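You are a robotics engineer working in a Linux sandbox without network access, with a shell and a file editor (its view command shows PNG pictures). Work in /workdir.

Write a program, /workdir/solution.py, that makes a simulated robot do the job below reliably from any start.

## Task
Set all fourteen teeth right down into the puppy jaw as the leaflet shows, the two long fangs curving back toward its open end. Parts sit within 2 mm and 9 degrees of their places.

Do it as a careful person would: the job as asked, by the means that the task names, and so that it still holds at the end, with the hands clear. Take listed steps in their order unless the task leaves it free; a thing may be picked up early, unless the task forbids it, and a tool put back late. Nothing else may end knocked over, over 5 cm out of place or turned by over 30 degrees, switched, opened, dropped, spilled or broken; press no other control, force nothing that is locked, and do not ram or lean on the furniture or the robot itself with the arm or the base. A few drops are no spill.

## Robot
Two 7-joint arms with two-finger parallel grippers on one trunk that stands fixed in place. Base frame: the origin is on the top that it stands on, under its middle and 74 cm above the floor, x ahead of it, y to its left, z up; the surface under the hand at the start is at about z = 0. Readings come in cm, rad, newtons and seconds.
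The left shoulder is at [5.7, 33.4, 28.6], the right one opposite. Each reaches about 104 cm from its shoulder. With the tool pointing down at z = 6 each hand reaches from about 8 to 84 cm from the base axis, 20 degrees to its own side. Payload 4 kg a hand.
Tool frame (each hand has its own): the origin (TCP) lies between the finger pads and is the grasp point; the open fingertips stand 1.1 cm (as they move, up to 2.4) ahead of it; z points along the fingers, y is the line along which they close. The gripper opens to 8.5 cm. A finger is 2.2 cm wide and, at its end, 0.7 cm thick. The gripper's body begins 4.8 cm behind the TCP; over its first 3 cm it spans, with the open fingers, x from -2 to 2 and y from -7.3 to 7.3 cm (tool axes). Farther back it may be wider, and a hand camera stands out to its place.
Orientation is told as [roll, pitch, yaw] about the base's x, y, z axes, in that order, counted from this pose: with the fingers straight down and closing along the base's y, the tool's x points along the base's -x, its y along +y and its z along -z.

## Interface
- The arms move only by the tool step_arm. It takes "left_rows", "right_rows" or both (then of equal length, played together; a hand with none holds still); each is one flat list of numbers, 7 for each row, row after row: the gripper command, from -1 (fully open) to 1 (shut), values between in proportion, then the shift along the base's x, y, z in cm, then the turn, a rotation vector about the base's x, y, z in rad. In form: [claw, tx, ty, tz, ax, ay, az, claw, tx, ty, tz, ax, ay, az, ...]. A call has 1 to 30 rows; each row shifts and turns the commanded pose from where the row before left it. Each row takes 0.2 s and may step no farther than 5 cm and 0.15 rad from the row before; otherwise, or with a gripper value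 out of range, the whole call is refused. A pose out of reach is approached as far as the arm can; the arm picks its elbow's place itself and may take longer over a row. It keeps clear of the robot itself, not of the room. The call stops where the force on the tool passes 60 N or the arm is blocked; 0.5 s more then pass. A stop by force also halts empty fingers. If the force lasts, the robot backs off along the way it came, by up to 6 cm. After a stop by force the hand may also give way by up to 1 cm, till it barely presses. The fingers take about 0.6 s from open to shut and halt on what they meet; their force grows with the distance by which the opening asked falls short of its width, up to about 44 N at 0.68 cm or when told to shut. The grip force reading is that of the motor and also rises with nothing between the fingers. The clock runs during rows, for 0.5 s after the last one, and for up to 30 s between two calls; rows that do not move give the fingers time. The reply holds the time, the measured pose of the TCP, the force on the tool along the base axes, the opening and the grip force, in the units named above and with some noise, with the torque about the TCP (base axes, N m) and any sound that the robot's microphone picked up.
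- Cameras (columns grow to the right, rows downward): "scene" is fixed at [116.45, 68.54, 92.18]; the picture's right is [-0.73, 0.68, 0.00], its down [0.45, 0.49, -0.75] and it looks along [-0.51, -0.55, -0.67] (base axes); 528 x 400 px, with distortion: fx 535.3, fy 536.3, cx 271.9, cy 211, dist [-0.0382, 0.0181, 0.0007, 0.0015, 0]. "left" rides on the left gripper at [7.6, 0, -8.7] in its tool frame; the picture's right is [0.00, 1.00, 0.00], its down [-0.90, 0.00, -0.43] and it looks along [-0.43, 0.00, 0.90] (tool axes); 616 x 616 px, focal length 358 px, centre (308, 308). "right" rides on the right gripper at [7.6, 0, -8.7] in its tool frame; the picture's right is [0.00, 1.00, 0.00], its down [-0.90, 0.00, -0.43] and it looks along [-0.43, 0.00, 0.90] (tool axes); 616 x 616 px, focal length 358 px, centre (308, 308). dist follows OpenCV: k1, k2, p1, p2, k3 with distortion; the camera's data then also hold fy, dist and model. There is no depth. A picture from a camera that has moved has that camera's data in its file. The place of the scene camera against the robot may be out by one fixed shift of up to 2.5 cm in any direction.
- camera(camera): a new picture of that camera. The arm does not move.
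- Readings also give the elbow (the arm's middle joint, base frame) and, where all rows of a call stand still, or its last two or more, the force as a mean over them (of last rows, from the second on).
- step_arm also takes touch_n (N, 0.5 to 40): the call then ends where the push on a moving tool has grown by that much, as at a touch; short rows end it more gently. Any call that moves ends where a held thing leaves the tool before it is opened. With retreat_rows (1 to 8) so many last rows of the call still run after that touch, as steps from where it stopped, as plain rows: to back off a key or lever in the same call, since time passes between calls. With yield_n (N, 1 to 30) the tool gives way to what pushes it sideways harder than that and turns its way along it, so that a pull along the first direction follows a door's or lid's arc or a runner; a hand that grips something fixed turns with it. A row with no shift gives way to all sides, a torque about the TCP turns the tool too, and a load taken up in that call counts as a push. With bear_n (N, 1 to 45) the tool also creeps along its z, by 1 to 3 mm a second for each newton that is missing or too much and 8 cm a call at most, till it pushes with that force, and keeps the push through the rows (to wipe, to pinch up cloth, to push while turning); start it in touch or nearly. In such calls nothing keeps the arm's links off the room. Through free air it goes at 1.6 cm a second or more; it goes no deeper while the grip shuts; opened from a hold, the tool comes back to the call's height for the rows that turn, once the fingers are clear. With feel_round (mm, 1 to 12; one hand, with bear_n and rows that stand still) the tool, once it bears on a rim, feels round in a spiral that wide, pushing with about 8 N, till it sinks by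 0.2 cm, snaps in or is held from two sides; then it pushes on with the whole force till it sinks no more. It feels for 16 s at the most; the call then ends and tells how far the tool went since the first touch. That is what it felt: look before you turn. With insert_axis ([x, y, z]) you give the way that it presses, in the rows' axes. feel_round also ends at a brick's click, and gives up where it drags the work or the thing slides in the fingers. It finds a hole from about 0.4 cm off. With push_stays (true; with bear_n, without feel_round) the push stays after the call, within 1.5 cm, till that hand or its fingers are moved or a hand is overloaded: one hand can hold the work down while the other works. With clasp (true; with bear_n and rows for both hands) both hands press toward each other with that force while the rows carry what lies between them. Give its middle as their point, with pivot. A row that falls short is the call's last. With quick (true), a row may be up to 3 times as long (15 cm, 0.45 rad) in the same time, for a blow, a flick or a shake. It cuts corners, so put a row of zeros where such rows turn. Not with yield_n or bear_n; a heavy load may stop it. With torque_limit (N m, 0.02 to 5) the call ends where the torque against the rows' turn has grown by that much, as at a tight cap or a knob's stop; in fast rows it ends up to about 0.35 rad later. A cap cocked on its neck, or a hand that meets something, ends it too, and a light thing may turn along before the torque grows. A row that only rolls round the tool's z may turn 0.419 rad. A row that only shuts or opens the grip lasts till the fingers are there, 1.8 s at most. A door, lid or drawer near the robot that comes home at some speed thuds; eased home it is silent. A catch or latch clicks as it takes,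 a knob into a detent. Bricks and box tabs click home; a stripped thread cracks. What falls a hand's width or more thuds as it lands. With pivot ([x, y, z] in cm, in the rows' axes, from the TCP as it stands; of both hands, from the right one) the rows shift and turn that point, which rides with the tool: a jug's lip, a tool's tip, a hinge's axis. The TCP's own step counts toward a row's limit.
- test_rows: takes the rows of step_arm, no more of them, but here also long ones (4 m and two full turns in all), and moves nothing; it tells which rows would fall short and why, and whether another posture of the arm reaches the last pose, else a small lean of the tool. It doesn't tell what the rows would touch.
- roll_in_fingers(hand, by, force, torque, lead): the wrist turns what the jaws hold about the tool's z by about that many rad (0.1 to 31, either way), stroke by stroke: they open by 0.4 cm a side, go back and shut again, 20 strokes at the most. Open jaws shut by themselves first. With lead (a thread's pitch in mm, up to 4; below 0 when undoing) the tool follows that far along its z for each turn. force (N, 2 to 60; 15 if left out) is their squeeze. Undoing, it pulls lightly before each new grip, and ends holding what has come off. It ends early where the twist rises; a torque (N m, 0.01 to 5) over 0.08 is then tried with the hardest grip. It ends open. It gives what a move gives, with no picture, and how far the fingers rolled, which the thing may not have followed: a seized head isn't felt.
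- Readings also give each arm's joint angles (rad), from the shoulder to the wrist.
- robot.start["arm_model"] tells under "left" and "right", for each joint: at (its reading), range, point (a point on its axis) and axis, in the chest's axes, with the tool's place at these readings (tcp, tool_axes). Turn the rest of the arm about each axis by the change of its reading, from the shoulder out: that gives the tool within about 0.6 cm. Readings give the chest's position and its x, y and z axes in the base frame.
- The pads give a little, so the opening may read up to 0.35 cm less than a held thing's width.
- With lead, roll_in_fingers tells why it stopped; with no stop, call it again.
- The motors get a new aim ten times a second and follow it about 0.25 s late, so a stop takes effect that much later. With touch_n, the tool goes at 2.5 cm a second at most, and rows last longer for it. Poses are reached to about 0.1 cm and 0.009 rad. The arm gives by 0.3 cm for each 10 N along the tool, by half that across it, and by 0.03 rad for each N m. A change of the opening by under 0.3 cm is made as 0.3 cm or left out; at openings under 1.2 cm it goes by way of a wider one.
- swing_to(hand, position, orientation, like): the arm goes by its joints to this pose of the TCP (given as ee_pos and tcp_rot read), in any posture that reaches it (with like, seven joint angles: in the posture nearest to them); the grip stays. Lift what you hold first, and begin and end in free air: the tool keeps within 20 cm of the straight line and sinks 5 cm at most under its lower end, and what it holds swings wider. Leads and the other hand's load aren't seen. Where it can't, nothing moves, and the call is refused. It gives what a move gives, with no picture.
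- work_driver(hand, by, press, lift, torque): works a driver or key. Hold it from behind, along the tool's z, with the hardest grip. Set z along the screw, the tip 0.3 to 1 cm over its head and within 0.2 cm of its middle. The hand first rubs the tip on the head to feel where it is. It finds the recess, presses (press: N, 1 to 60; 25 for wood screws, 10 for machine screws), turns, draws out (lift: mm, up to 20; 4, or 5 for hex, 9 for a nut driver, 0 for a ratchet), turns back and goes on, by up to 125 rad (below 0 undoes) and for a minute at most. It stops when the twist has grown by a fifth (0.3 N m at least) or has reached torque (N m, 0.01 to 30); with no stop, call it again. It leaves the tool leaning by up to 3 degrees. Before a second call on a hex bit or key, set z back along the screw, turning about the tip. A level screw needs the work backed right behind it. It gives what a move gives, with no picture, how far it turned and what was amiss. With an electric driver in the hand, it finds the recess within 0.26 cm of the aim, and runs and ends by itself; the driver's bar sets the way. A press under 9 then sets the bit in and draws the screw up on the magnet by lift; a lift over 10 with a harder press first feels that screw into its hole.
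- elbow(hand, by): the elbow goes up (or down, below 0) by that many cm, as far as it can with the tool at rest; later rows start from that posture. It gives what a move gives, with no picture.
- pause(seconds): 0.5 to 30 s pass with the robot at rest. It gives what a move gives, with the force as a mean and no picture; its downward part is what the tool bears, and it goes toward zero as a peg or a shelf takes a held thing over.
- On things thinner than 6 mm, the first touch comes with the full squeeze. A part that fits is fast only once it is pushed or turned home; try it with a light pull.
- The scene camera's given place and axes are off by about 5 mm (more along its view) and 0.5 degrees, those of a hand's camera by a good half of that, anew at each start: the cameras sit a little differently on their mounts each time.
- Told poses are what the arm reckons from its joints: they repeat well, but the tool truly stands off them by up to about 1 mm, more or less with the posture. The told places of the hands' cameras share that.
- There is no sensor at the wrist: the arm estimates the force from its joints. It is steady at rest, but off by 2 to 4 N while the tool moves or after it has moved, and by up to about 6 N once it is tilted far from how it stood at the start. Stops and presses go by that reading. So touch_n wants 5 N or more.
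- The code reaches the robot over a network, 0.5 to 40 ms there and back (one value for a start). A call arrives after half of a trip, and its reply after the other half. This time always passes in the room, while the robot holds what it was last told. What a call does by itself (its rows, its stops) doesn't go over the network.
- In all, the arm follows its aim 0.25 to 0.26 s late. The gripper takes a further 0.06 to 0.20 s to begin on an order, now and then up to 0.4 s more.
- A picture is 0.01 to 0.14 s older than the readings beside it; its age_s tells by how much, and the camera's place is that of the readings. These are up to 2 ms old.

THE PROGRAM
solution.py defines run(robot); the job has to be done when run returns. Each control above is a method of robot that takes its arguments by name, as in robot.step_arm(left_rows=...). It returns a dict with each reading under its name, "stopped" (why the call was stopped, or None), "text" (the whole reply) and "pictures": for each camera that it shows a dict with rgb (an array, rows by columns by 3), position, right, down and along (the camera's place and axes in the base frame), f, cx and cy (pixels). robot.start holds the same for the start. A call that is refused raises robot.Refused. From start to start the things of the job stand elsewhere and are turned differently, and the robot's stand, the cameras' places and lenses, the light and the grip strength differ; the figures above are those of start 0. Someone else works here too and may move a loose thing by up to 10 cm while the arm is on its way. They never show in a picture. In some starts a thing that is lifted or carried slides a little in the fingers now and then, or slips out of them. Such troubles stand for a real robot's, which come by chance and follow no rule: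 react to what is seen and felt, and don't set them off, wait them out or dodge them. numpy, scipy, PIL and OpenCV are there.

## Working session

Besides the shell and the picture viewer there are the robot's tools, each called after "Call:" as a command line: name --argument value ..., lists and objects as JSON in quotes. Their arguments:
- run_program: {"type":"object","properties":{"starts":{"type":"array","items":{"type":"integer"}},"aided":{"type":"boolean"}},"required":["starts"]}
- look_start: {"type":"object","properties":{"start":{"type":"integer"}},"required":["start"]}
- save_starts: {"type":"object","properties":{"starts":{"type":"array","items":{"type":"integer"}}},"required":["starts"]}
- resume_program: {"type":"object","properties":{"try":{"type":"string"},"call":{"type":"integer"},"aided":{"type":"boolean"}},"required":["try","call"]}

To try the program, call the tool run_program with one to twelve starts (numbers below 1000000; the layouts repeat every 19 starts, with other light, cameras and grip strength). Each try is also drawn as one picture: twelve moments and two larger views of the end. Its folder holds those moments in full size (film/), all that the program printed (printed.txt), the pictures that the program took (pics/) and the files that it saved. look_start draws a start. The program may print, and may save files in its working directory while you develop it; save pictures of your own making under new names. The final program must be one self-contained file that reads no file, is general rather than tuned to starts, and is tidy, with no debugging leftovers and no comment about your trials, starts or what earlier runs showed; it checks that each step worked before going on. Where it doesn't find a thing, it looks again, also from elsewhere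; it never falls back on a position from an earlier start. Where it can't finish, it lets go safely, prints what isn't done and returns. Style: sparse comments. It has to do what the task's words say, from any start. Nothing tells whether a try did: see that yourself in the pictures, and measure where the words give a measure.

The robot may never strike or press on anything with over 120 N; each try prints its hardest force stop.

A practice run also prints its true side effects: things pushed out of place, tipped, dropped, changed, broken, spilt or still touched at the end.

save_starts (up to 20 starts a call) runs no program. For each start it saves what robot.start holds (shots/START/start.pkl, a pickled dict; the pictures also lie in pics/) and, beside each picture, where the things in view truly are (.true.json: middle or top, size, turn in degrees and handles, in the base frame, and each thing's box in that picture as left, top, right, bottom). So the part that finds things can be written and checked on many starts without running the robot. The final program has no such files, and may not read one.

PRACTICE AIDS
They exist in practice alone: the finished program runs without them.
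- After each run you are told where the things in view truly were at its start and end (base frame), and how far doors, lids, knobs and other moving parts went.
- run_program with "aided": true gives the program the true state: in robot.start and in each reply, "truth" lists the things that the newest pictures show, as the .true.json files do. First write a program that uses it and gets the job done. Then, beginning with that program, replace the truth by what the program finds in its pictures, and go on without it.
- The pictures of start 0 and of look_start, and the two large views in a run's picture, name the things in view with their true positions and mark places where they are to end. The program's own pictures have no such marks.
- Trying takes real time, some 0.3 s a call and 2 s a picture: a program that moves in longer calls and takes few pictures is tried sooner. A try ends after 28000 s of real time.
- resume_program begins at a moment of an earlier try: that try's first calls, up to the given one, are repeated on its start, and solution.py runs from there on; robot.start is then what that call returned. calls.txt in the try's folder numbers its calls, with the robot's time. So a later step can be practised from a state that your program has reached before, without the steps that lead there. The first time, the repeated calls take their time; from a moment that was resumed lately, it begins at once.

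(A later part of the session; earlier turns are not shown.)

Call:
run_program --starts '[44,25,43]' --aided true

```text
start 44: the program ran to its end; ended at 578 s after 406 calls; force stops 0; side effects: none; picture: runs/020_start44/film.png
truly, at the start (base frame, cm): puppy jaw middle [38.8, 4.2, 2.2], turned -24.0 degrees; incisor tooth middle [62.3, -18.4, 2.6], turned 140.0 degrees; incisor tooth middle [48.2, -16.4, 2.6], turned 140.0 degrees; incisor tooth middle [62.5, -8.8, 2.6], turned 140.0 degrees; canine tooth middle [52.7, -20.4, 4.1], turned 140.0 degrees; small cheek tooth middle [67.1, -12.6, 2.6], turned 140.0 degrees; medium cheek tooth middle [53.1, -10.7, 2.8], turned 140.0 degrees; large cheek tooth middle [57.7, -14.5, 2.9], turned 140.0 degrees; incisor tooth middle [30.3, 23.9, 2.6], turned 135.0 degrees; incisor tooth middle [20.8, 22.8, 2.6], turned 135.0 degrees; incisor tooth middle [11.2, 21.6, 2.6], turned 135.0 degrees; canine tooth middle [21.7, 32.2, 4.1], turned 135.0 degrees; small cheek tooth middle [19.8, 13.2, 2.6], turned 135.0 degrees; medium cheek tooth middle [26.1, 28.1, 2.8], turned 135.0 degrees; large cheek tooth middle [16.5, 27.0, 2.9], turned 135.0 degrees; puppy jaw parts tray middle [57.7, -14.5, 0.8], turned 140.0 degrees
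truly, at the end (base frame, cm): puppy jaw middle [38.8, 4.2, 2.2], turned -24.0 degrees; incisor tooth middle [35.6, -5.1, 4.7], turned 156.0 degrees; incisor tooth middle [38.7, -5.6, 4.7], turned 157.0 degrees; incisor tooth middle [37.0, -5.5, 4.7], turned 156.0 degrees; canine tooth middle [41.4, -3.9, 5.8], turned -24.0 degrees; small cheek tooth middle [43.0, 0.2, 4.7], turned 156.0 degrees; medium cheek tooth middle [45.2, 3.6, 4.9], turned 157.0 degrees; large cheek tooth middle [47.7, 7.8, 5.0], turned 156.0 degrees; incisor tooth middle [34.0, -4.5, 4.7], turned 157.0 degrees; incisor tooth middle [32.8, -3.6, 4.7], turned 157.0 degrees; incisor tooth middle [31.5, -2.5, 4.7], turned 156.0 degrees; canine tooth middle [31.1, 0.6, 5.8], turned -24.0 degrees; small cheek tooth middle [32.9, 4.6, 4.7], turned 157.0 degrees; medium cheek tooth middle [34.0, 8.5, 4.9], turned 157.0 degrees; large cheek tooth middle [35.3, 13.3, 5.0], turned 156.0 degrees

start 25: the program ran to its end; ended at 523 s after 371 calls; force stops 0; side effects: none; picture: runs/020_start25/film.png
truly, at the start (base frame, cm): puppy jaw middle [38.8, 4.2, 2.2], turned -24.0 degrees; incisor tooth middle [62.3, -18.4, 2.6], turned 140.0 degrees; incisor tooth middle [48.2, -16.4, 2.6], turned 140.0 degrees; incisor tooth middle [62.5, -8.8, 2.6], turned 140.0 degrees; canine tooth middle [52.7, -20.4, 4.1], turned 140.0 degrees; small cheek tooth middle [67.1, -12.6, 2.6], turned 140.0 degrees; medium cheek tooth middle [53.1, -10.7, 2.8], turned 140.0 degrees; large cheek tooth middle [57.7, -14.5, 2.9], turned 140.0 degrees; incisor tooth middle [30.3, 23.9, 2.6], turned 135.0 degrees; incisor tooth middle [20.8, 22.8, 2.6], turned 135.0 degrees; incisor tooth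 middle [11.2, 21.6, 2.6], turned 135.0 degrees; canine tooth middle [21.7, 32.2, 4.1], turned 135.0 degrees; small cheek tooth middle [19.8, 13.2, 2.6], turned 135.0 degrees; medium cheek tooth middle [26.1, 28.1, 2.8], turned 135.0 degrees; large cheek tooth middle [16.5, 27.0, 2.9], turned 135.0 degrees; puppy jaw leaflet middle [25.6, -23.8, 13.3], turned 138.0 degrees
truly, at the end (base frame, cm): puppy jaw middle [38.7, 4.2, 2.2], turned -24.0 degrees; incisor tooth middle [35.5, -5.2, 4.7], turned 157.0 degrees; incisor tooth middle [38.7, -5.6, 4.7], turned 157.0 degrees; incisor tooth middle [37.1, -5.5, 4.7], turned 157.0 degrees; canine tooth middle [41.3, -3.9, 5.8], turned -24.0 degrees; small cheek tooth middle [43.0, 0.2, 4.7], turned 156.0 degrees; medium cheek tooth middle [45.1, 3.7, 4.9], turned 156.0 degrees; large cheek tooth middle [47.8, 7.9, 5.0], turned 157.0 degrees; incisor tooth middle [32.7, -3.7, 4.7], turned 156.0 degrees; incisor tooth middle [34.0, -4.5, 4.7], turned 157.0 degrees; incisor tooth middle [31.6, -2.5, 4.7], turned 156.0 degrees; canine tooth middle [31.0, 0.6, 5.8], turned -24.0 degrees; small cheek tooth middle [32.9, 4.7, 4.7], turned 157.0 degrees; medium cheek tooth middle [34.0, 8.5, 4.9], turned 156.0 degrees; large cheek tooth middle [35.3, 13.3, 5.0], turned 156.0 degrees

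start 43: the program ran to its end; ended at 475 s after 351 calls; force stops 0; side effects: none; picture: runs/020_start43/film.png
truly, at the start (base frame, cm): puppy jaw middle [60.7, 27.1, 2.2], turned 46.0 degrees; incisor tooth middle [37.8, 5.1, 2.6], turned 35.0 degrees; incisor tooth middle [43.2, 18.1, 2.6], turned 35.0 degrees; incisor tooth middle [47.0, 2.4, 2.6], turned 35.0 degrees; canine tooth middle [38.2, 14.8, 4.1], turned 35.0 degrees; small cheek tooth middle [42.1, -1.0, 2.6], turned 35.0 degrees; medium cheek tooth middle [47.5, 12.0, 2.8], turned 35.0 degrees; large cheek tooth middle [42.6, 8.5, 2.9], turned 35.0 degrees; incisor tooth middle [77.7, 32.9, 2.6], turned 42.0 degrees; incisor tooth middle [77.1, 42.4, 2.6], turned 42.0 degrees; incisor tooth middle [76.5, 52.0, 2.6], turned 42.0 degrees; canine tooth middle [86.5, 41.0, 4.1], turned 42.0 degrees; small cheek tooth middle [67.6, 44.0, 2.6], turned 42.0 degrees; medium cheek tooth middle [82.2, 36.9, 2.8], turned 42.0 degrees; large cheek tooth middle [81.6, 46.5, 2.9], turned 42.0 degrees; puppy jaw leaflet middle [38.6, 49.5, 13.3], turned 40.0 degrees
truly, at the end (base frame, cm): puppy jaw middle [60.7, 27.1, 2.2], turned 46.0 degrees; incisor tooth middle [67.3, 19.7, 4.7], turned 46.0 degrees; incisor tooth middle [64.6, 18.0, 4.7], turned 46.0 degrees; incisor tooth middle [66.0, 18.8, 4.7], turned 45.0 degrees; canine tooth middle [61.5, 18.6, 5.8], turned 46.0 degrees; small cheek tooth middle [58.3, 21.8, 4.7], turned 45.0 degrees; medium cheek tooth middle [55.0, 24.1, 4.9], turned 46.0 degrees; large cheek tooth middle [51.0, 27.0, 5.0], turned 45.0 degrees; incisor tooth middle [68.3, 20.8, 4.7], turned 45.0 degrees; incisor tooth middle [69.3, 22.1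, 4.7], turned 45.0 degrees; incisor tooth middle [70.0, 23.6, 4.7], turned -134.0 degrees; canine tooth middle [69.2, 26.7, 5.8], turned 46.0 degrees; small cheek tooth middle [65.9, 29.7, 4.7], turned 46.0 degrees; medium cheek tooth middle [63.5, 32.9, 4.9], turned 45.0 degrees; large cheek tooth middle [60.5, 36.8, 5.0], turned 46.0 degrees; puppy jaw leaflet middle [38.6, 49.5, 13.3], turned 40.0 degrees
```

```bash
cd /workdir && ls && wc -l src/*.py && python3 dev/tab.py '020_*'; grep elbow runs/020_*/log.txt | head -30
```

```text
dev
mk.sh
pics
runs
shots
solution.py
src
src_v1
src_v2
start0
  261 src/a_shapes.py
  577 src/b_vision.py
  225 src/c_arm.py
  304 src/d_bench.py
  207 src/e_plan.py
  232 src/f_job.py
   97 src/z_debug.py
 1903 total
== 020_start25 14 tray, margin 0.11 14 seated; final 14 (4.0, 0.71, 0.09, 0.44) ['cpu 23 s, 61 views'] 
  lar 18 19 20 1.68 [0.04 0.16 0.4 ] [-0.61 -0.29 -0.05] 0.61 T [-0.15 -0.07 -0.14] in [0.06 0.01 0.06] seat 0.08 0.97 0.98   
  fan 51 52 53 1.85 [0.1 0.03 0.03] [ 0.75 -0.35 0.21] 0.52 T [-0.25 0.03 -0.1 ] in [-0. -0.03 0.11] seat 0.01 0.93 0.29   
== 020_start43 14 tray, margin 0.1 14 seated; final 14 (4.0, 0.79, 0.05, 0.93) ['cpu 17 s, 57 views'] 
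== 020_start44 14 tray, margin 0.17 14 seated; final 14 (4.0, 0.62, 0.07, 0.39) ['cpu 26 s, 70 views'] 
  lar 15 16 17 18 1.68 [-0.12 -0.08 0.42] [ 0.12 -0.56 -0.33] 0.68 1.68 [ 0.02 -0.01 -0.05] [-0.6 0.52 -0.11] 0.75 T [0.1 0.07 0.32] [0.13 0.07 0.23] in [0.1 0.03 1.29] [-0.03 -0.1 0.3 ] seat 0.06 0.88 1.00   
  inc 46 47 48 49 50 1.19 [ 0.01 -0.02 0.05] [-1.01 -0.48 0.16] 0.77 T [ 0.21 -0. -0.04] in [-0.03 -0. 0.1 ] seat 0.06 0.70 0.91   
  fan 57 58 59 1.88 [-0.09 -0.15 -0. ] [ 0.77 -0.19 -0.11] 0.47 T [0.2 0.03 0.06] in [-0.01 0.02 -0.01] seat -0.09 0.92 0.42   
  fan 60 61 62 63 64 1.88 [-0.12 -0.12 -0.01] [ 0.56 -0.56 -0.2 ] 0.41 T [ 0.19 -0.03 0.06] in [-0. 0.01 -0. ] seat -0.05 0.97 0.32   
runs/020_start44/log.txt:[view 2]  elbow 4.72 [24.88 27.41 65.79] [ 0.32  0.5  -0.68  1.88  0.4   0.91  1.91] t: 20.6 left_ee_pos: [33.75, 4.13, 15.61] left_tcp_rot: [0.002, -0.004, 0.04] left_wrist_force: [0.9, 1.7, 0.4] left_wrist_torque: [-0.26, 0.19, 0.11]
runs/020_start44/log.txt:  elbow 5.07 [24.71 -0.69 47.9 ] [ 1.07  1.1  -0.91  0.89  0.69  1.5  -0.93] t: 112.8 left_ee_pos: [33.06, 58.91, 35.0] left_tcp_rot: [-0.003, 0.004, -1.548] left_wrist_force: [-0.6, -0.7, 0.7] left_wrist_torque: [0.16, -0.15, 
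runs/020_start44/log.txt:  grip 1.68 1.69 [-0.2  0.4  0.6]  elbow 7.30 [ 27.38 -10.92  57.27] [ 0.82  0.83 -0.46  1.27  0.35  1.25 -0.13] t: 126.2 left_ee_pos: [33.06, 58.91, 35.0] left_tcp_rot: [-0.003, 0.004, -1.548] left_wrist_force: [-0.6, -0.5, 0.8] left_wrist_torque: [0.13, -0.15, 
```

```bash
cd /workdir && cat src/a_shapes.py src/b_vision.py
```

```text
"""Set the fourteen teeth into the puppy jaw, in the order of the leaflet.

Lengths are in cm, poses are 4 x 4 matrices in the base frame.
"""
from dataclasses import dataclass
from functools import cached_property
from itertools import islice, product

import cv2
import numpy as np
from scipy.optimize import least_squares
from scipy.spatial.distance import cdist
from scipy.spatial.transform import Rotation

# ---------------------------------------------------------------- geometry

X, Y, Z = np.eye(3)


def frame(at=(0, 0, 0), turn=(0, 0, 0)):
    pose = np.eye(4)
    pose[:3, :3] = cv2.Rodrigues(np.array(turn, float))[0]
    pose[:3, 3] = at
    return pose


def level(x, y, z, yaw):
    return frame((x, y, z), (0, 0, yaw))


def inverse(pose):
    result = np.eye(4)
    result[:3, :3] = pose[:3, :3].T
    result[:3, 3] = -pose[:3, 3] @ pose[:3, :3]
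    return result


def apply(pose, points):
    return np.asarray(points, float) @ pose[:3, :3].T + pose[:3, 3]


def shifted(pose, by):
    return frame(by) @ pose


def turn_between(a, b):
    return Rotation.from_matrix(b[:3, :3] @ a[:3, :3].T).as_rotvec()


def heading(pose):
    return np.arctan2(pose[1, 0], pose[0, 0])


def wrap(angle):
    return (angle + np.pi) % (2 * np.pi) - np.pi


def norm(v):
    return float(np.linalg.norm(v))


def gap(a, b):
    """Level distance between two poses."""
    return norm(a[:2, 3] - b[:2, 3])


def ramp(value, low, high):
    return np.clip((value - low) / (high - low), 0, 1)


# ---------------------------------------------------------------- the parts
# A tooth's origin is the tip of its root, z up, y toward the jaw's open end.

HALF_TURNS = [level(0, 0, 0, 0), level(0, 0, 0, np.pi)]


def section(z, half_x, half_y, power=2.0, y=0.0):
    angle = np.arange(24) * np.pi / 12
    c, s = np.cos(angle), np.sin(angle)
    return np.c_[half_x * np.sign(c) * abs(c) ** (2 / power),
                 y + half_y * np.sign(s) * abs(s) ** (2 / power), np.full(24, z)]


def rectangle(z, half_x, half_y):
    return np.array([[i * half_x, j * half_y, z] for i, j in ((1, 1), (-1, 1), (-1, -1), (1, -1))])


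def cheek_crown(half_x, half_y, top, cusp_x, cusp_y, cusps):
    body = [section(z, half_x - less, half_y - less * 1.05, 3.6)
            for z, less in ((1.6, 0.064), (2.02, 0), (2.45, 0.017), (2.81, 0.145))]
    return [np.vstack(body)] + [
        np.vstack([section(2.81 + (top - 2.81) * t, cusp_x * s, cusp_y * s, y=y)
                   for t, s in ((0, 1), (0.5, 0.66), (1, 0.08))]) for y in cusps]


def incisor_crown():
    return [np.vstack([section(*s, 3.4) for s in (
        (1.6, 0.632, 0.575), (2.16, 0.695, 0.625), (2.93, 0.71, 0.51), (3.8, 0.57, 0.125))])]


def fang_crown():
    rings = [section(z, half_x, half_y, 2.8, y) for z, y, half_x, half_y in (
        (2.02, 0, 0.925, 1.1), (3.0, 0, 0.94, 1.06), (3.96, 0, 0.87, 0.98),
        (4.93, 0.21, 0.68, 0.735), (5.89, 0.54, 0.45, 0.53), (6.84, 1.26, 0.05, 0.1))]
    return [np.vstack(pair) for pair in zip(rings, rings[1:])]


@dataclass(eq=False)
class Kind:
    name: str
    root: tuple        # half width, half length, height
    crown: list        # convex pieces
    colour: tuple      # of the root: hue and its spread in degrees, least saturation
    close_along: int   # the axis that the fingers close along at the jaw
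    two_way: bool      # the same after half a turn

    @cached_property
    def parts(self):
        a, b, height = self.root
        root = np.vstack([rectangle(0, a - 0.14, b - 0.14), rectangle(0.22, a, b), rectangle(height, a, b)])
        return [root] + self.crown

    @cached_property
    def points(self):
        return np.vstack(self.parts)

    @cached_property
    def top(self):
        return self.points[:, 2].max()

    @property
    def depth(self):
        return self.root[2]

    @property
    def flips(self):
        return HALF_TURNS[:1 + self.two_way]

    def width(self, axis):
        """What the fingers read on the crown's foot."""
        return np.ptp(self.points[self.points[:, 2] < self.depth + 1.3, axis]) - 0.05


LARGE = Kind("large cheek tooth", (0.6, 1.6, 1.6),
             cheek_crown(0.87, 1.955, 4.42, 0.685, 0.776, (-0.85, 0.85)), (282, 34, 0.2), 0, True)
MEDIUM = Kind("medium cheek tooth", (0.5, 1.12, 1.6),
              cheek_crown(0.76, 1.452, 4.12, 0.628, 0.72, (0,)), (120, 40, 0.22), 0, True)
SMALL = Kind("small cheek tooth", (0.45, 0.755, 1.6),
             cheek_crown(0.69, 1.05, 3.7, 0.553, 0.783, (0,)), (42, 22, 0.52), 0, True)
INCISOR = Kind("incisor", (0.495, 0.4, 1.6), incisor_crown(), (225, 32, 0.33), 1, True)
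FANG = Kind("fang", (0.66, 0.8, 2.02), fang_crown(), (7, 11, 0.53), 0, False)
KINDS = (LARGE, MEDIUM, SMALL, INCISOR, FANG)

GUM_TOP = 4.4
RIM = 0.18
PLATE = (10.0, 12.5)
PLATE_TOP = 1.4
TONGUE_HEIGHT = 1.4
TRAY = (10.0, 12.0)
TRAY_TOP = 1.6
TRAY_FLOOR = 0.7
LEAFLET_TOP = 28.0


@dataclass(eq=False)
class Socket:
    kind: Kind
    x: float
    y: float

    @property
    def mouth(self):
        return np.array([self.x, self.y, 0.0])

    @property
    def border(self):
        return section(0, *np.add(self.kind.root[:2], RIM + 0.07), 8) + self.mouth

    @property
    def seat(self):
        return frame((self.x, self.y, -self.kind.depth))


# The jaw's origin is in the plane of the gum's top, y toward its open end.
SOCKETS = [Socket(kind, side * x, y) for kind, x, y in (
    (LARGE, 6.8, 6.8), (MEDIUM, 6.1, 1.9), (SMALL, 5.5, -2.1), (INCISOR, 3.9, -9.2),
    (INCISOR, 2.34, -9.75), (INCISOR, 0.78, -10.0), (FANG, 5.6, -6.7)) for side in (-1, 1)]
HALF_GUM = np.array([(2.5, -11.1), (5.65, -10.2), (7.4, -6.85), (7.0, -2.5), (8.75, 9.3), (8.2, 10.2),
                     (6.3, 10.2), (5.65, 9.4), (4.1, -2.3), (3.85, -6.85), (2.0, -8.35)])
GUM = np.vstack([HALF_GUM, HALF_GUM[::-1] * (-1, 1)])


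@dataclass(eq=False)
class Tooth:
    kind: Kind
    pose: np.ndarray
    sunk: bool = True   # its root stands in a hole

    @property
    def points(self):
        return apply(self.pose, self.kind.points)

    @property
    def middle(self):
        return apply(self.pose, (0, 0, self.kind.top / 2))

    @property
    def root(self):
        return apply(self.pose, (0, 0, self.kind.depth / 2))

    @property
    def upright(self):
        return self.pose[2, 2] > 0.9


def beyond(pose, half, points):
    """How far the points lie outside a level rectangle."""
    return (abs(apply(inverse(pose), points)[..., :2]) - half).max(-1)


# ---------------------------------------------------------------- the hand

DOWN = frame(turn=(0, np.pi, 0))
OPEN = 8.5
EMPTY = 0.2   # fingers that shut farther hold nothing
BULGES = np.array([(10.3, 2.6, -7), (10.3, -2.6, -7), (0, 7.3, -4.8), (0, -7.3, -4.8)])   # camera and palm


def tip_ahead(opening):
    """How far the fingertips stand ahead of the TCP."""
    return np.sqrt(5.5 ** 2 - (opening / 2 - 0.7) ** 2) - 3.1


def hand_boxes(opening, wider=0.0):
    """Camera, wrist, palm, fingers and knuckles in the tool frame, as (low corner, high corner)."""
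    tip, inner = tip_ahead(opening), opening / 2
    boxes = [((2, -2.6, -14), (10.3, 2.6, -7.0)), ((-4.5, -5, -35), (4.5, 5, -9)),
             ((-2.2, -7.3, -12), (2.2, 7.3, -4.8))]
    for half, near, far, back, front in ((1.1, 0, 0.7, 4.8, 0), (0.8, 0.7, 1.6, 4.8, 0.7),
                                         (1.9, 0.1, 3.2, 8.0, 4.2)):
        near, far = inner + near, inner + far + wider
        boxes += [((-half, near, tip - back), (half, far, tip - front)),
                  ((-half, -far, tip - back), (half, -near, tip - front))]
    return np.array(boxes)


def hand_points(opening, wider=0.0):
    """Points along the edges of the hand."""
    shares = [s for s in product(np.linspace(0, 1, 6), repeat=3) if sum(v in (0, 1) for v in s) >= 2]
    return np.vstack([low + (high - low) * shares for low, high in hand_boxes(opening, wider)])


def clearance(tool, boxes, points):
    """The least distance from the hand to the points."""
    if not len(points):
        return np.inf
    local = apply(inverse(tool), points)[:, None]
    outside = np.maximum(boxes[:, 0] - local, local - boxes[:, 1])
    return float((np.linalg.norm(np.maximum(outside, 0), axis=-1) + np.minimum(outside.max(-1), 0)).min())


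# ---------------------------------------------------------------- pictures


class Camera:
    """Keeps a camera's error on its mount, and evens out its colour cast by the table top."""

    TABLE = np.array([1.09, 1.0, 0.84])

    def __init__(self):
        self.mount = np.eye(4)
        self.tints = []

    def view(self, picture, tool=None, opening=OPEN):
        pixels = picture["rgb"][::4, ::4, :3].reshape(-1, 3) + 1.0
        plain = pixels[pixels[:, 0] < 1.35 * pixels[:, 1]]
        bright = np.median(plain[plain[:, 1] >= np.percentile(plain[:, 1], 62)], axis=0)
        self.tints.append(bright / bright[1])
        gains = self.TABLE / np.median(self.tints[:9], axis=0)
        return View(picture, gains, self.mount, tool, opening)


class View:
    """A picture with its camera; tool and opening are given for a hand's camera."""

    def __init__(self, picture, gains, mount, tool, opening):
        self.rgb = np.ascontiguousarray(picture["rgb"][..., :3] * gains, np.float32)
        axes = np.stack([picture["right"], picture["down"], picture["along"]], axis=1)
        self.told = frame(picture["position"], Rotation.from_matrix(axes).as_rotvec())
        self.pose = self.told @ mount
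        self.focal = np.array([picture["f"], picture.get("fy", picture["f"])])
        self.centre = np.array([picture["cx"], picture["cy"]]) - 0.5
        self.dist = picture.get("dist")
        self.tool, self.opening = tool, opening
        self.size = np.array(self.rgb.shape[1::-1])
        self.root_maps = {}

    @property
    def eye(self):
        return self.pose[:3, 3]

    def project(self, points):
        local = (points - self.eye) @ self.pose[:3, :3]
        xy = local[..., :2] / np.maximum(local[..., 2:], 0.5)
        if self.dist is not None:
            r2 = np.minimum((xy ** 2).sum(-1, keepdims=True), 1.0)
            xy = xy * (1 + self.dist[0] * r2 + self.dist[1] * r2 ** 2)
        return self.centre + self.focal * xy

    def on_level(self, pixel, z):
        ray = self.pose[:3, :3] @ np.append((pixel - self.centre) / self.focal, 1)
        return self.eye + ray * (z - self.eye[2]) / min(ray[2], -1e-3)

    def shows(self, points, margin=3):
        """Which points are in the picture and not behind the camera's own hand."""
        pixels = self.project(points)
        shown = ((pixels > margin) & (pixels < self.size - 1 - margin)).all(-1)
        if self.tool is not None:
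            back = inverse(self.tool)
            eye = apply(back, self.eye)
            rays = apply(back, points) - eye
            rays[abs(rays) < 1e-6] = 1e-6
            for low, high in hand_boxes(self.opening)[2:] + np.array([[-0.1, 0, -0.1], [0.1, 0, 0.1]]):
                a, b = (low - eye) / rays, (high - eye) / rays
                enter, leave = np.minimum(a, b).max(-1), np.maximum(a, b).min(-1)
                shown &= (enter > leave) | (enter > 1)
        return shown

    @cached_property
    def gradients(self):
        smooth = cv2.GaussianBlur(np.sqrt(self.rgb + 8), (0, 0), 0.8)
        return np.gradient(smooth, axis=1), np.gradient(smooth, axis=0)

    @cached_property
    def hsv(self):
        return cv2.cvtColor(cv2.GaussianBlur(self.rgb, (0, 0), 0.8), cv2.COLOR_RGB2HSV)

    @cached_property
    def ivory(self):
        smooth = cv2.GaussianBlur(self.rgb, (0, 0), 0.8) + 4
        red, green, blue = np.moveaxis(smooth, -1, 0)
        return (ramp(red / blue, 0.9, 1.0) * ramp(red / green, 1.4, 1.25)
                * ramp(self.hsv[..., 1], 0.55, 0.42) * ramp(green, 40, 80))

    @cached_property
    def pink(self):
        red, green, blue = np.moveaxis(self.rgb, -1, 0)
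        return ramp(red - green - 1.5 * np.maximum(green - blue, 0), 8, 60) * ramp(red, 70, 130)

    @cached_property
    def slate(self):
        red, green, blue = np.moveaxis(cv2.GaussianBlur(self.rgb, (0, 0), 1.0) + 4, -1, 0)
        return (ramp(blue / red, 0.86, 0.98) * ramp(blue / red, 1.9, 1.6) * ramp(green / red, 1.55, 1.35)
                * ramp(green, 200, 165))

    def root_colour(self, kind):
        if kind not in self.root_maps:
            hue, saturation, value = np.moveaxis(self.hsv, -1, 0)
            middle, spread, vivid = kind.colour
            off = abs((hue - middle + 180) % 360 - 180)
            self.root_maps[kind] = (ramp(off, spread, 0.55 * spread) * ramp(saturation, vivid, vivid + 0.13)
                                    * ramp(value, 15, 35))
        return self.root_maps[kind]


def sample(image, pixels, how=cv2.INTER_LINEAR):
    pixels = np.asarray(pixels, np.float32)
    return cv2.remap(image, pixels[..., 0], pixels[..., 1], how, borderMode=cv2.BORDER_REPLICATE)


def peak_offset(before, at, after):
    return 0.5 * (before - after) / np.minimum(before - 2 * at + after, -1e-6)


def paint(view, kind, pose, mask, corner=(0, 0), parts=slice(None)):
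    for part in kind.parts[parts]:
        pixels = np.clip(view.project(apply(pose, part)) - corner, -2000, 2000)
        cv2.fillConvexPoly(mask, cv2.convexHull(np.round(pixels * 16).astype(np.int32)), 1, shift=4)
    return mask


def covered_by(view, teeth):
    mask = np.zeros(view.rgb.shape[:2], np.uint8)
    for tooth in teeth:
        paint(view, tooth.kind, tooth.pose, mask, parts=slice(int(tooth.sunk), None))
    return cv2.dilate(mask, np.ones((5, 5), np.uint8))


# ---------------------------------------------------------------- fitting poses

STANDING_PLAY = (0.5, 0.5, 0.03, 0.01, 0.01, 0.02)
FALLEN_PLAY = (0.3, 0.3, 0.3, 0.2, 0.2, 0.2)


@dataclass
class Marks:
    """Points of a thing, each seen on a line through a pixel."""
    view: View
    points: np.ndarray
    pixels: np.ndarray
    normals: np.ndarray
    spread: float

    def misses(self, pose):
        return ((self.view.project(apply(pose, self.points)) - self.pixels) * self.normals).sum(-1)


def solve_pose(prior, play, about, marks, start=None):
    """The pose that fits the marks; play is its spread about prior, in the axes of about."""
    play = np.array(play, float)
    local = inverse(about) @ prior

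    def pose_at(x):
        return about @ frame(x[:3] * play[:3], x[3:] * play[3:]) @ local

    def misses(x):
        pose = pose_at(x)
        return np.concatenate([m.misses(pose) for m in marks])

    x = np.zeros(6)
    if start is not None:
        step = inverse(about) @ start @ inverse(local)
        x = np.r_[step[:3, 3], turn_between(np.eye(4), step)] / play
    spread = np.concatenate([np.full(len(m.points), m.spread) for m in marks])
    for tolerance in (3.0, 1.5, 0.8, 0.6, 0.6):
        miss = misses(x)
        slope = np.stack([(misses(x + d) - miss) / 1e-3 for d in np.eye(6) * 1e-3], axis=1)
        weighted = slope.T / (spread ** 2 * (1 + (miss / tolerance) ** 2))
        x = x - np.linalg.solve(weighted @ slope + np.eye(6), weighted @ miss + x)
< truncated lines 430-543 >
...  merit = np.average(edge_merit(view, tooth.kind, pixels, normals, of_root), axis=0, weights=1 + of_root)
            merit -= 0.03 * np.linalg.norm(slides, axis=1) + 0.002 * abs(degrees)
            guesses.append((merit.max(), shifted(tipped, shifts[merit.argmax()])))
    fits = [fit_tooth([view], Tooth(tooth.kind, pose, False), (play[0], 0.1, play[1], 0.02, play[2], 0.012),
                      about, tooth.pose, reaches=(2, 1.5))
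            for _, pose in sorted(guesses, key=lambda guess: -guess[0])[:3]]
    return max(fits, key=lambda fit: agreement(view, fit) or 0, default=tooth)


def find_held(view, tooth, trust):
    """A held tooth sits as it was taken or has slid down; it counts as askew if that fits better by trust."""
    def share(fit):
        return agreement(view, fit) or 0

    best = fit_held(view, tooth, np.linspace(-0.2, 0.2, 9), (0,), (0,), (0.1, 0.05, 0.01))
    sight = apply(view.tool, (0, 0, 1.8)) - view.eye
    if norm(sight[:2]) > 0.3 * norm(sight):   # from straight above a slide does not show
        slid = fit_held(view, tooth, (0,), np.arange(0.3, 2.05, 0.1), (-3, 0, 3), (0.04, 1.0, 0.03))
        if tooth.pose[2, 3] - slid.pose[2, 3] > 0.4 and share(slid) > share(best):
            best = slid
    askew = fit_held(view, best, np.linspace(-0.6, 0.6, 21), (0,), range(-10, 11, 2), (0.3, 0.05, 0.1))
    return askew if share(askew) > share(best) + trust else best


def likeness(views, tooth):
    """What speaks for a loose tooth: the colours of its root and crown, and edges along its outline."""
    total = 0.0
    for view in views:
        pixels = view.project(tooth.points)
        low = np.clip(pixels.min(0) - 1, 0, view.size - 2).astype(int)
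        high = np.clip(pixels.max(0) + 2, low + 1, view.size).astype(int)
        window = np.s_[low[1]:high[1], low[0]:high[0]]
        root, crown = (paint(view, tooth.kind, tooth.pose, np.zeros((high - low)[::-1], np.uint8), low, parts) > 0
                       for parts in (slice(1), slice(1, None)))
        if apply(inverse(tooth.pose), view.eye)[2] > tooth.kind.depth:
            root &= ~crown
        colour = ((2 * view.root_colour(tooth.kind)[window] - 1)[root].sum()
                  + (view.ivory[window] - 1)[crown & ~root].sum())
        _, pixels, normals, _ = outline(view, tooth, spacing=3)
        edge = edge_strength(view, pixels[:, None], normals) if len(pixels) else np.zeros(0)
        scale = view.focal[0] / norm(tooth.middle - view.eye)
        total += colour / scale ** 2 + 1.5 * (edge / (edge + 0.25) - 0.45).sum() / scale
    return total / len(views)


def root_blobs(view, kind, covered):
    """The middles of the patches of a root's colour, with their areas."""
    mask = ((view.root_colour(kind) > 0.5) & (covered == 0)).astype(np.uint8)
    mask = cv2.morphologyEx(mask, cv2.MORPH_OPEN, np.ones((4, 4), np.uint8))
    _, _, stats, middles = cv2.connectedComponentsWithStats(mask)
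    return [(middle, s[4]) for middle, s in zip(middles[1:], stats[1:]) if s[4] < 3000]


def find_fallen(views, kind, near, ground):
    """A tooth in any pose, whose root is within a few centimetres of near; None if there is none."""
    steps = np.arange(-2.6, 2.61, 0.2)
    places = near + np.array(list(product(steps, repeat=3)))
    places = places[places[:, 2] > 0.2].reshape(-1, 1, 3)
    blurred = [cv2.GaussianBlur(view.root_colour(kind), (0, 0), 7) for view in views]
    merit = np.prod([sample(image, view.project(places)) + 0.02 for image, view in zip(blurred, views)], axis=0)
    root = places[merit.argmax(), 0]
    turns = np.arange(0, np.pi if kind.two_way else 2 * np.pi, np.pi / 12)
    lying = []
    for tilt, yaws in ((25, 8), (55, 16), (80, 24), (100, 24), (125, 16), (160, 6)):
        for yaw, roll in product(np.arange(yaws) * 2 * np.pi / yaws, turns[::3]):
            turn = Rotation.from_euler("ZYZ", (yaw, np.radians(tilt), roll)).as_rotvec()
            lying.append(Tooth(kind, frame(root, turn) @ frame((0, 0, -0.45 * kind.depth)), False))
    heights = set(ground(root + rectangle(0, 1, 1)).round(1))
    standing = [slid_to_fit(view, Tooth(kind, level(*root[:2], z, yaw), False), 24)
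                for z, yaw, view in product(heights, turns, views[:2])]
    fits = []
    for guesses, count in ((lying, 12), (standing, 4)):
        for tooth in sorted(guesses, key=lambda guess: -likeness(views, guess))[:count]:
            for reaches in ((6, 4), (3, 2, 1.5)):
                tooth = fit_tooth(views, tooth, FALLEN_PLAY, reaches=reaches)
            fits.append(tooth)
    tooth = max(fits, key=lambda fit: likeness(views, fit))
    share = np.mean([agreement(view, tooth) or 0 for view in views])
    DBG("  fallen", tooth.kind.name, tooth.middle, tooth.pose[2, :3], likeness(views, tooth), share)
    return tooth if share > 0.62 and likeness(views, tooth) > 0.2 else None


# ---------------------------------------------------------------- jaw and trays


def plan_grid(half_x, half_y, cell):
    nx, ny = int(half_x / cell), int(half_y / cell)
    return np.stack(np.meshgrid(np.arange(-nx, nx + 1), np.arange(-ny, ny + 1)), -1) * cell


def match_plan(views, feature, z, stencil, middle, radius, cell, yaws, away_from=()):
    """Lay a stencil (a function of x, y) on the pictures' plan at height z: best pose and its merit."""
    grid = plan_grid(radius + 17, radius + 17, cell) + middle[:2]
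    points = np.dstack([grid, np.full(grid.shape[:2], z)])
    total, count = np.zeros((2, *grid.shape[:2]), np.float32)
    for view in views:
        shown = view.shows(points)
        total += shown * (2 * sample(getattr(view, feature), view.project(points)) - 1)
        count += shown
    plan = total / np.maximum(count, 1)
    local = plan_grid(17, 17, cell)
    edge = len(local) // 2
    places = grid[edge:-edge, edge:-edge]
    allowed = np.ones(places.shape[:2], bool)
    for pose in away_from:
        allowed &= np.linalg.norm(places - pose[:2, 3], axis=-1) > 16
    best, best_merit = None, -np.inf
    for yaw in yaws:
        weights = stencil(local @ level(0, 0, 0, yaw)[:2, :2]).astype(np.float32)
        weights /= 2 * np.where(weights > 0, weights[weights > 0].sum(), -weights[weights < 0].sum())
        merit = np.where(allowed, cv2.matchTemplate(plan, weights, cv2.TM_CCORR), -1)
        if merit.max() > best_merit:
            best_merit = float(merit.max())
            best = level(*places[np.unravel_index(merit.argmax(), merit.shape)], z, yaw)
    return best, best_merit


def draw_gum():
    gum = np.zeros((360, 360), np.uint8)
    cv2.fillPoly(gum, [np.round((GUM + 18) * 160).astype(np.int32)], 1, shift=4)
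    x, y = np.meshgrid(np.arange(360) / 10 - 18, np.arange(360) / 10 - 18)
    outside = cv2.distanceTransform(1 - gum, cv2.DIST_L2, 5) / 10
    tongue = (x / 3.2) ** 2 + ((y - 1.8) / 8) ** 2 < 1
    weights = gum - 1.0 * ((outside > 0.2) & (outside < 2.5) & ~tongue)
    for socket in SOCKETS:
        half_x, half_y, _ = socket.kind.root
        weights[(abs(x - socket.x) < half_x + RIM) & (abs(y - socket.y) < half_y + RIM)] = -2
    return gum, weights.astype(np.float32)


GUM_PLAN, GUM_WEIGHTS = draw_gum()


def jaw_height(points):
    """The height of the jaw's surface over the table, at points in its frame."""
    xy = points[:, :2]
    tongue = 1 - (xy[:, 0] / 3.2) ** 2 - ((xy[:, 1] - 1.8) / 8) ** 2
    height = PLATE_TOP * (abs(xy) < PLATE).all(1) + TONGUE_HEIGHT * np.sqrt(np.maximum(tongue, 0))
    return np.where(sample(GUM_PLAN, (xy[None] + 18) * 10)[0] > 0, GUM_TOP, height)


def gum_stencil(xy):
    return sample(GUM_WEIGHTS, (xy + 18) * 10)


def jaw_stencil(xy):
    radius = np.hypot(xy[..., 0] / 8.5, xy[..., 1] / 10.5)
    return 1.0 * (radius < 1) - ((radius > 1.3) & (radius < 1.6))


def tray_stencil(xy):
    outside = (abs(xy) - TRAY).max(-1)
    return ramp(-outside, 0, 0.4) - ramp(outside, 0, 0.4) * (outside < 2)


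WORK_MIDDLE = np.array([50.0, 0.0])


def spot_jaw(views):
    pose, merit = match_plan(views, "pink", 3.0, jaw_stencil, WORK_MIDDLE, 55, 0.6,
                             np.radians(np.arange(0, 180, 20)))
    return pose if merit > 0.4 else None


def spot_tray(views, away_from, middle=WORK_MIDDLE, radius=65):
    pose, merit = match_plan(views, "slate", 1.5, tray_stencil, middle, radius, 0.6,
                             np.radians(np.arange(0, 180, 6)), away_from)
    if merit < 0.42:
        return None
    return match_plan(views, "slate", 1.5, tray_stencil, pose[:2, 3], 1.5, 0.2,
                      heading(pose) + np.radians(np.arange(-5, 5.1, 1)))[0]


def outline_jaw(view, near, radius):
    """The jaw's pose from the shape of its gum, to a few millimetres."""
    pose, merit = match_plan([view], "pink", GUM_TOP, gum_stencil, near, radius, 0.3,
                             np.radians(np.arange(0, 360, 5)))
    pose, merit = match_plan([view], "pink", GUM_TOP, gum_stencil, pose[:2, 3], 1, 0.12,
                             heading(pose) + np.radians(np.arange(-4, 4.1, 0.8)))
    return pose if merit > 0.3 else None


def rims_shown(view, jaw, sockets, covered):
    shown = []
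    for socket in sockets:
        border = apply(jaw, socket.border)
        hidden = sample(covered, view.project(border)[None], cv2.INTER_NEAREST).any()
        if view.shows(border, margin=8).all() and not hidden:
            shown.append(socket)
    return shown


def ivory_over(view, jaw, socket):
    """How much of a socket's mouth is hidden by a crown."""
    mouth = apply(jaw, section(0.3, *np.multiply(socket.kind.root[:2], 0.6)) + socket.mouth)
    return float(sample(view.ivory, view.project(mouth)[None]).mean())


def rim_marks(view, jaw, sockets, reach):
    """Marks on the middles of the open sockets, found by the two edges of their rims."""
    cell, found = 0.02, []
    for socket in sockets:
        half = np.array(socket.kind.root[:2]) + 0.017
        local = plan_grid(*(half + RIM + 0.12), cell)
        steps = int(reach / cell)
        grid = plan_grid(*(local[-1, -1] + (steps + 0.5) * cell), cell)
        points = apply(jaw, np.dstack([grid, np.zeros(grid.shape[:2])]) + socket.mouth)
        patch = cv2.GaussianBlur(sample(view.rgb, view.project(points), cv2.INTER_CUBIC), (0, 0), 1)
        merit = 0
        for axis in (0, 1):
            edge = np.sqrt(np.linalg.norm(np.gradient(patch, axis=1 - axis), axis=2))
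            lines = sum(np.exp(-0.5 * ((abs(local[..., axis]) - half[axis] - out) / 0.03) ** 2)
                        * (abs(local[..., 1 - axis]) < half[1 - axis] + out) for out in (0, RIM))
            merit = merit + cv2.matchTemplate(edge, (lines / lines.sum()).astype(np.float32), cv2.TM_CCORR)
        i, j = np.unravel_index(merit.argmax(), merit.shape)
        if min(i, j) > 0 and max(i, j) < 2 * steps and merit[i, j] > 3.0:
            shift = np.array([j + peak_offset(*merit[i, j - 1:j + 2]) - steps,
                              i + peak_offset(*merit[i - 1:i + 2, j]) - steps, 0]) * cell
            found.append(np.r_[socket.mouth, view.project(apply(jaw, socket.mouth + shift))])
    found = np.repeat(np.reshape(found, (-1, 5)), 2, axis=0)
    return Marks(view, found[:, :3], found[:, 3:], np.tile(np.eye(2), (len(found) // 2, 1)), 0.15)


def fit_mount(marks, jaw):
    """The camera's error on its mount and the jaw's pose, from rims seen from several sides."""
    def unpack(x):
        return (frame(x[:3] * 0.3, x[3:6] * 0.005),
                level(*(jaw[:2, 3] + x[6:8] * 3), GUM_TOP + x[8] * 0.04, heading(jaw) + x[9] * 0.3))

    def misses(x):
        mount, pose = unpack(x)
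        for m, sway in zip(marks, x[10:].reshape(-1, 6)):
            m.view.pose = shifted(m.view.told @ mount @ frame(turn=sway[3:] * 4e-4), sway[:3] * 0.02)
        return np.concatenate([m.misses(pose) / m.spread for m in marks] + [x])

    fit = least_squares(misses, np.zeros(10 + 6 * len(marks)), loss="soft_l1", f_scale=2.0, max_nfev=40)
    seen = misses(fit.x)[:-len(fit.x)]
    sound = np.mean(abs(seen) < 3) > 0.8 and abs(fit.x).max() < 15
    return unpack(fit.x) if sound else None


# ---------------------------------------------------------------- teeth on a tray


def crown_blobs(view, tray):
    """The bright blobs on a tray: a picture of their labels, and their middles."""
    area = np.zeros(view.rgb.shape[:2], np.uint8)
    corners = view.project(apply(tray, rectangle(0.3, TRAY[0] - 1.2, TRAY[1] - 1.2)))
    cv2.fillConvexPoly(area, np.clip(corners, -3000, 3000).astype(np.int32), 1)
    smooth = np.log(cv2.GaussianBlur(view.rgb, (0, 0), 0.8) + 8)
    warmth = 2.0 * smooth[..., 0] - 1.3 * smooth[..., 2]
    ground = cv2.medianBlur(np.clip(warmth * 50, 0, 255).astype(np.uint8), 75) / 50
    ground = np.minimum(ground, np.median(warmth[area > 0]) + 0.15) if area.any() else ground
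    bright = (warmth - ground > 0.34) & (view.ivory > 0.2) & (area > 0)
    bright = cv2.morphologyEx(bright.astype(np.uint8), cv2.MORPH_OPEN, np.ones((3, 3), np.uint8))
    count, labels, stats, middles = cv2.connectedComponentsWithStats(bright)
    return np.where(area > 0, labels, -1), [m for m, s in zip(middles[1:], stats[1:]) if s[4] > 50]


def overlap(view, labels, tooth):
    """How well the crown's shape covers the blob under it."""
    mask = paint(view, tooth.kind, tooth.pose, np.zeros(labels.shape, np.uint8), parts=slice(1, None))
    mask = (mask > 0) & (labels >= 0)
    under = labels[mask]
    if not under.any():
        return 0.0
    blob = labels == np.bincount(under[under > 0]).argmax()
    return (blob & mask).sum() / (blob | mask).sum()


def teeth_on_tray(views, tray):
    """Tell each standing tooth by the kind and turn whose outline fits best in all views."""
    blobs = [crown_blobs(view, tray) for view in views]
    teeth = []
    for view, (_, middles) in zip(views, blobs):
        for pixel in middles:
            if covered_by(view, teeth)[int(pixel[1]), int(pixel[0])]:
                continue
            guesses = []
            for kind, flip in product(KINDS, (0, np.pi)):
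                if flip and kind.two_way:
                    continue
                x, y, _ = view.on_level(pixel, TRAY_FLOOR + 0.6 * kind.depth + 0.4 * kind.top)
                tooth = Tooth(kind, level(x, y, TRAY_FLOOR, heading(tray) + flip))
                tooth = slid_to_fit(view, tooth, 9)
                tooth = fit_tooth(views, tooth, STANDING_PLAY, reaches=(4, 2))
                shares = [(share + overlap(v, labels, tooth)) / 2 for v, (labels, _) in zip(views, blobs)
                          if (share := agreement(v, tooth)) is not None]
                guesses.append((np.mean(shares) if shares else 0, tooth))
            share, tooth = max(guesses, key=lambda guess: guess[0])
            DBG("tray", tooth.kind.name, tooth.pose[:2, 3], sorted([round(g[0], 2) for g in guesses])[::-1][:3])
            if share > 0.65 and all(gap(tooth.pose, other.pose) > 2 for other in teeth):
                teeth.append(tooth)
    return teeth
```

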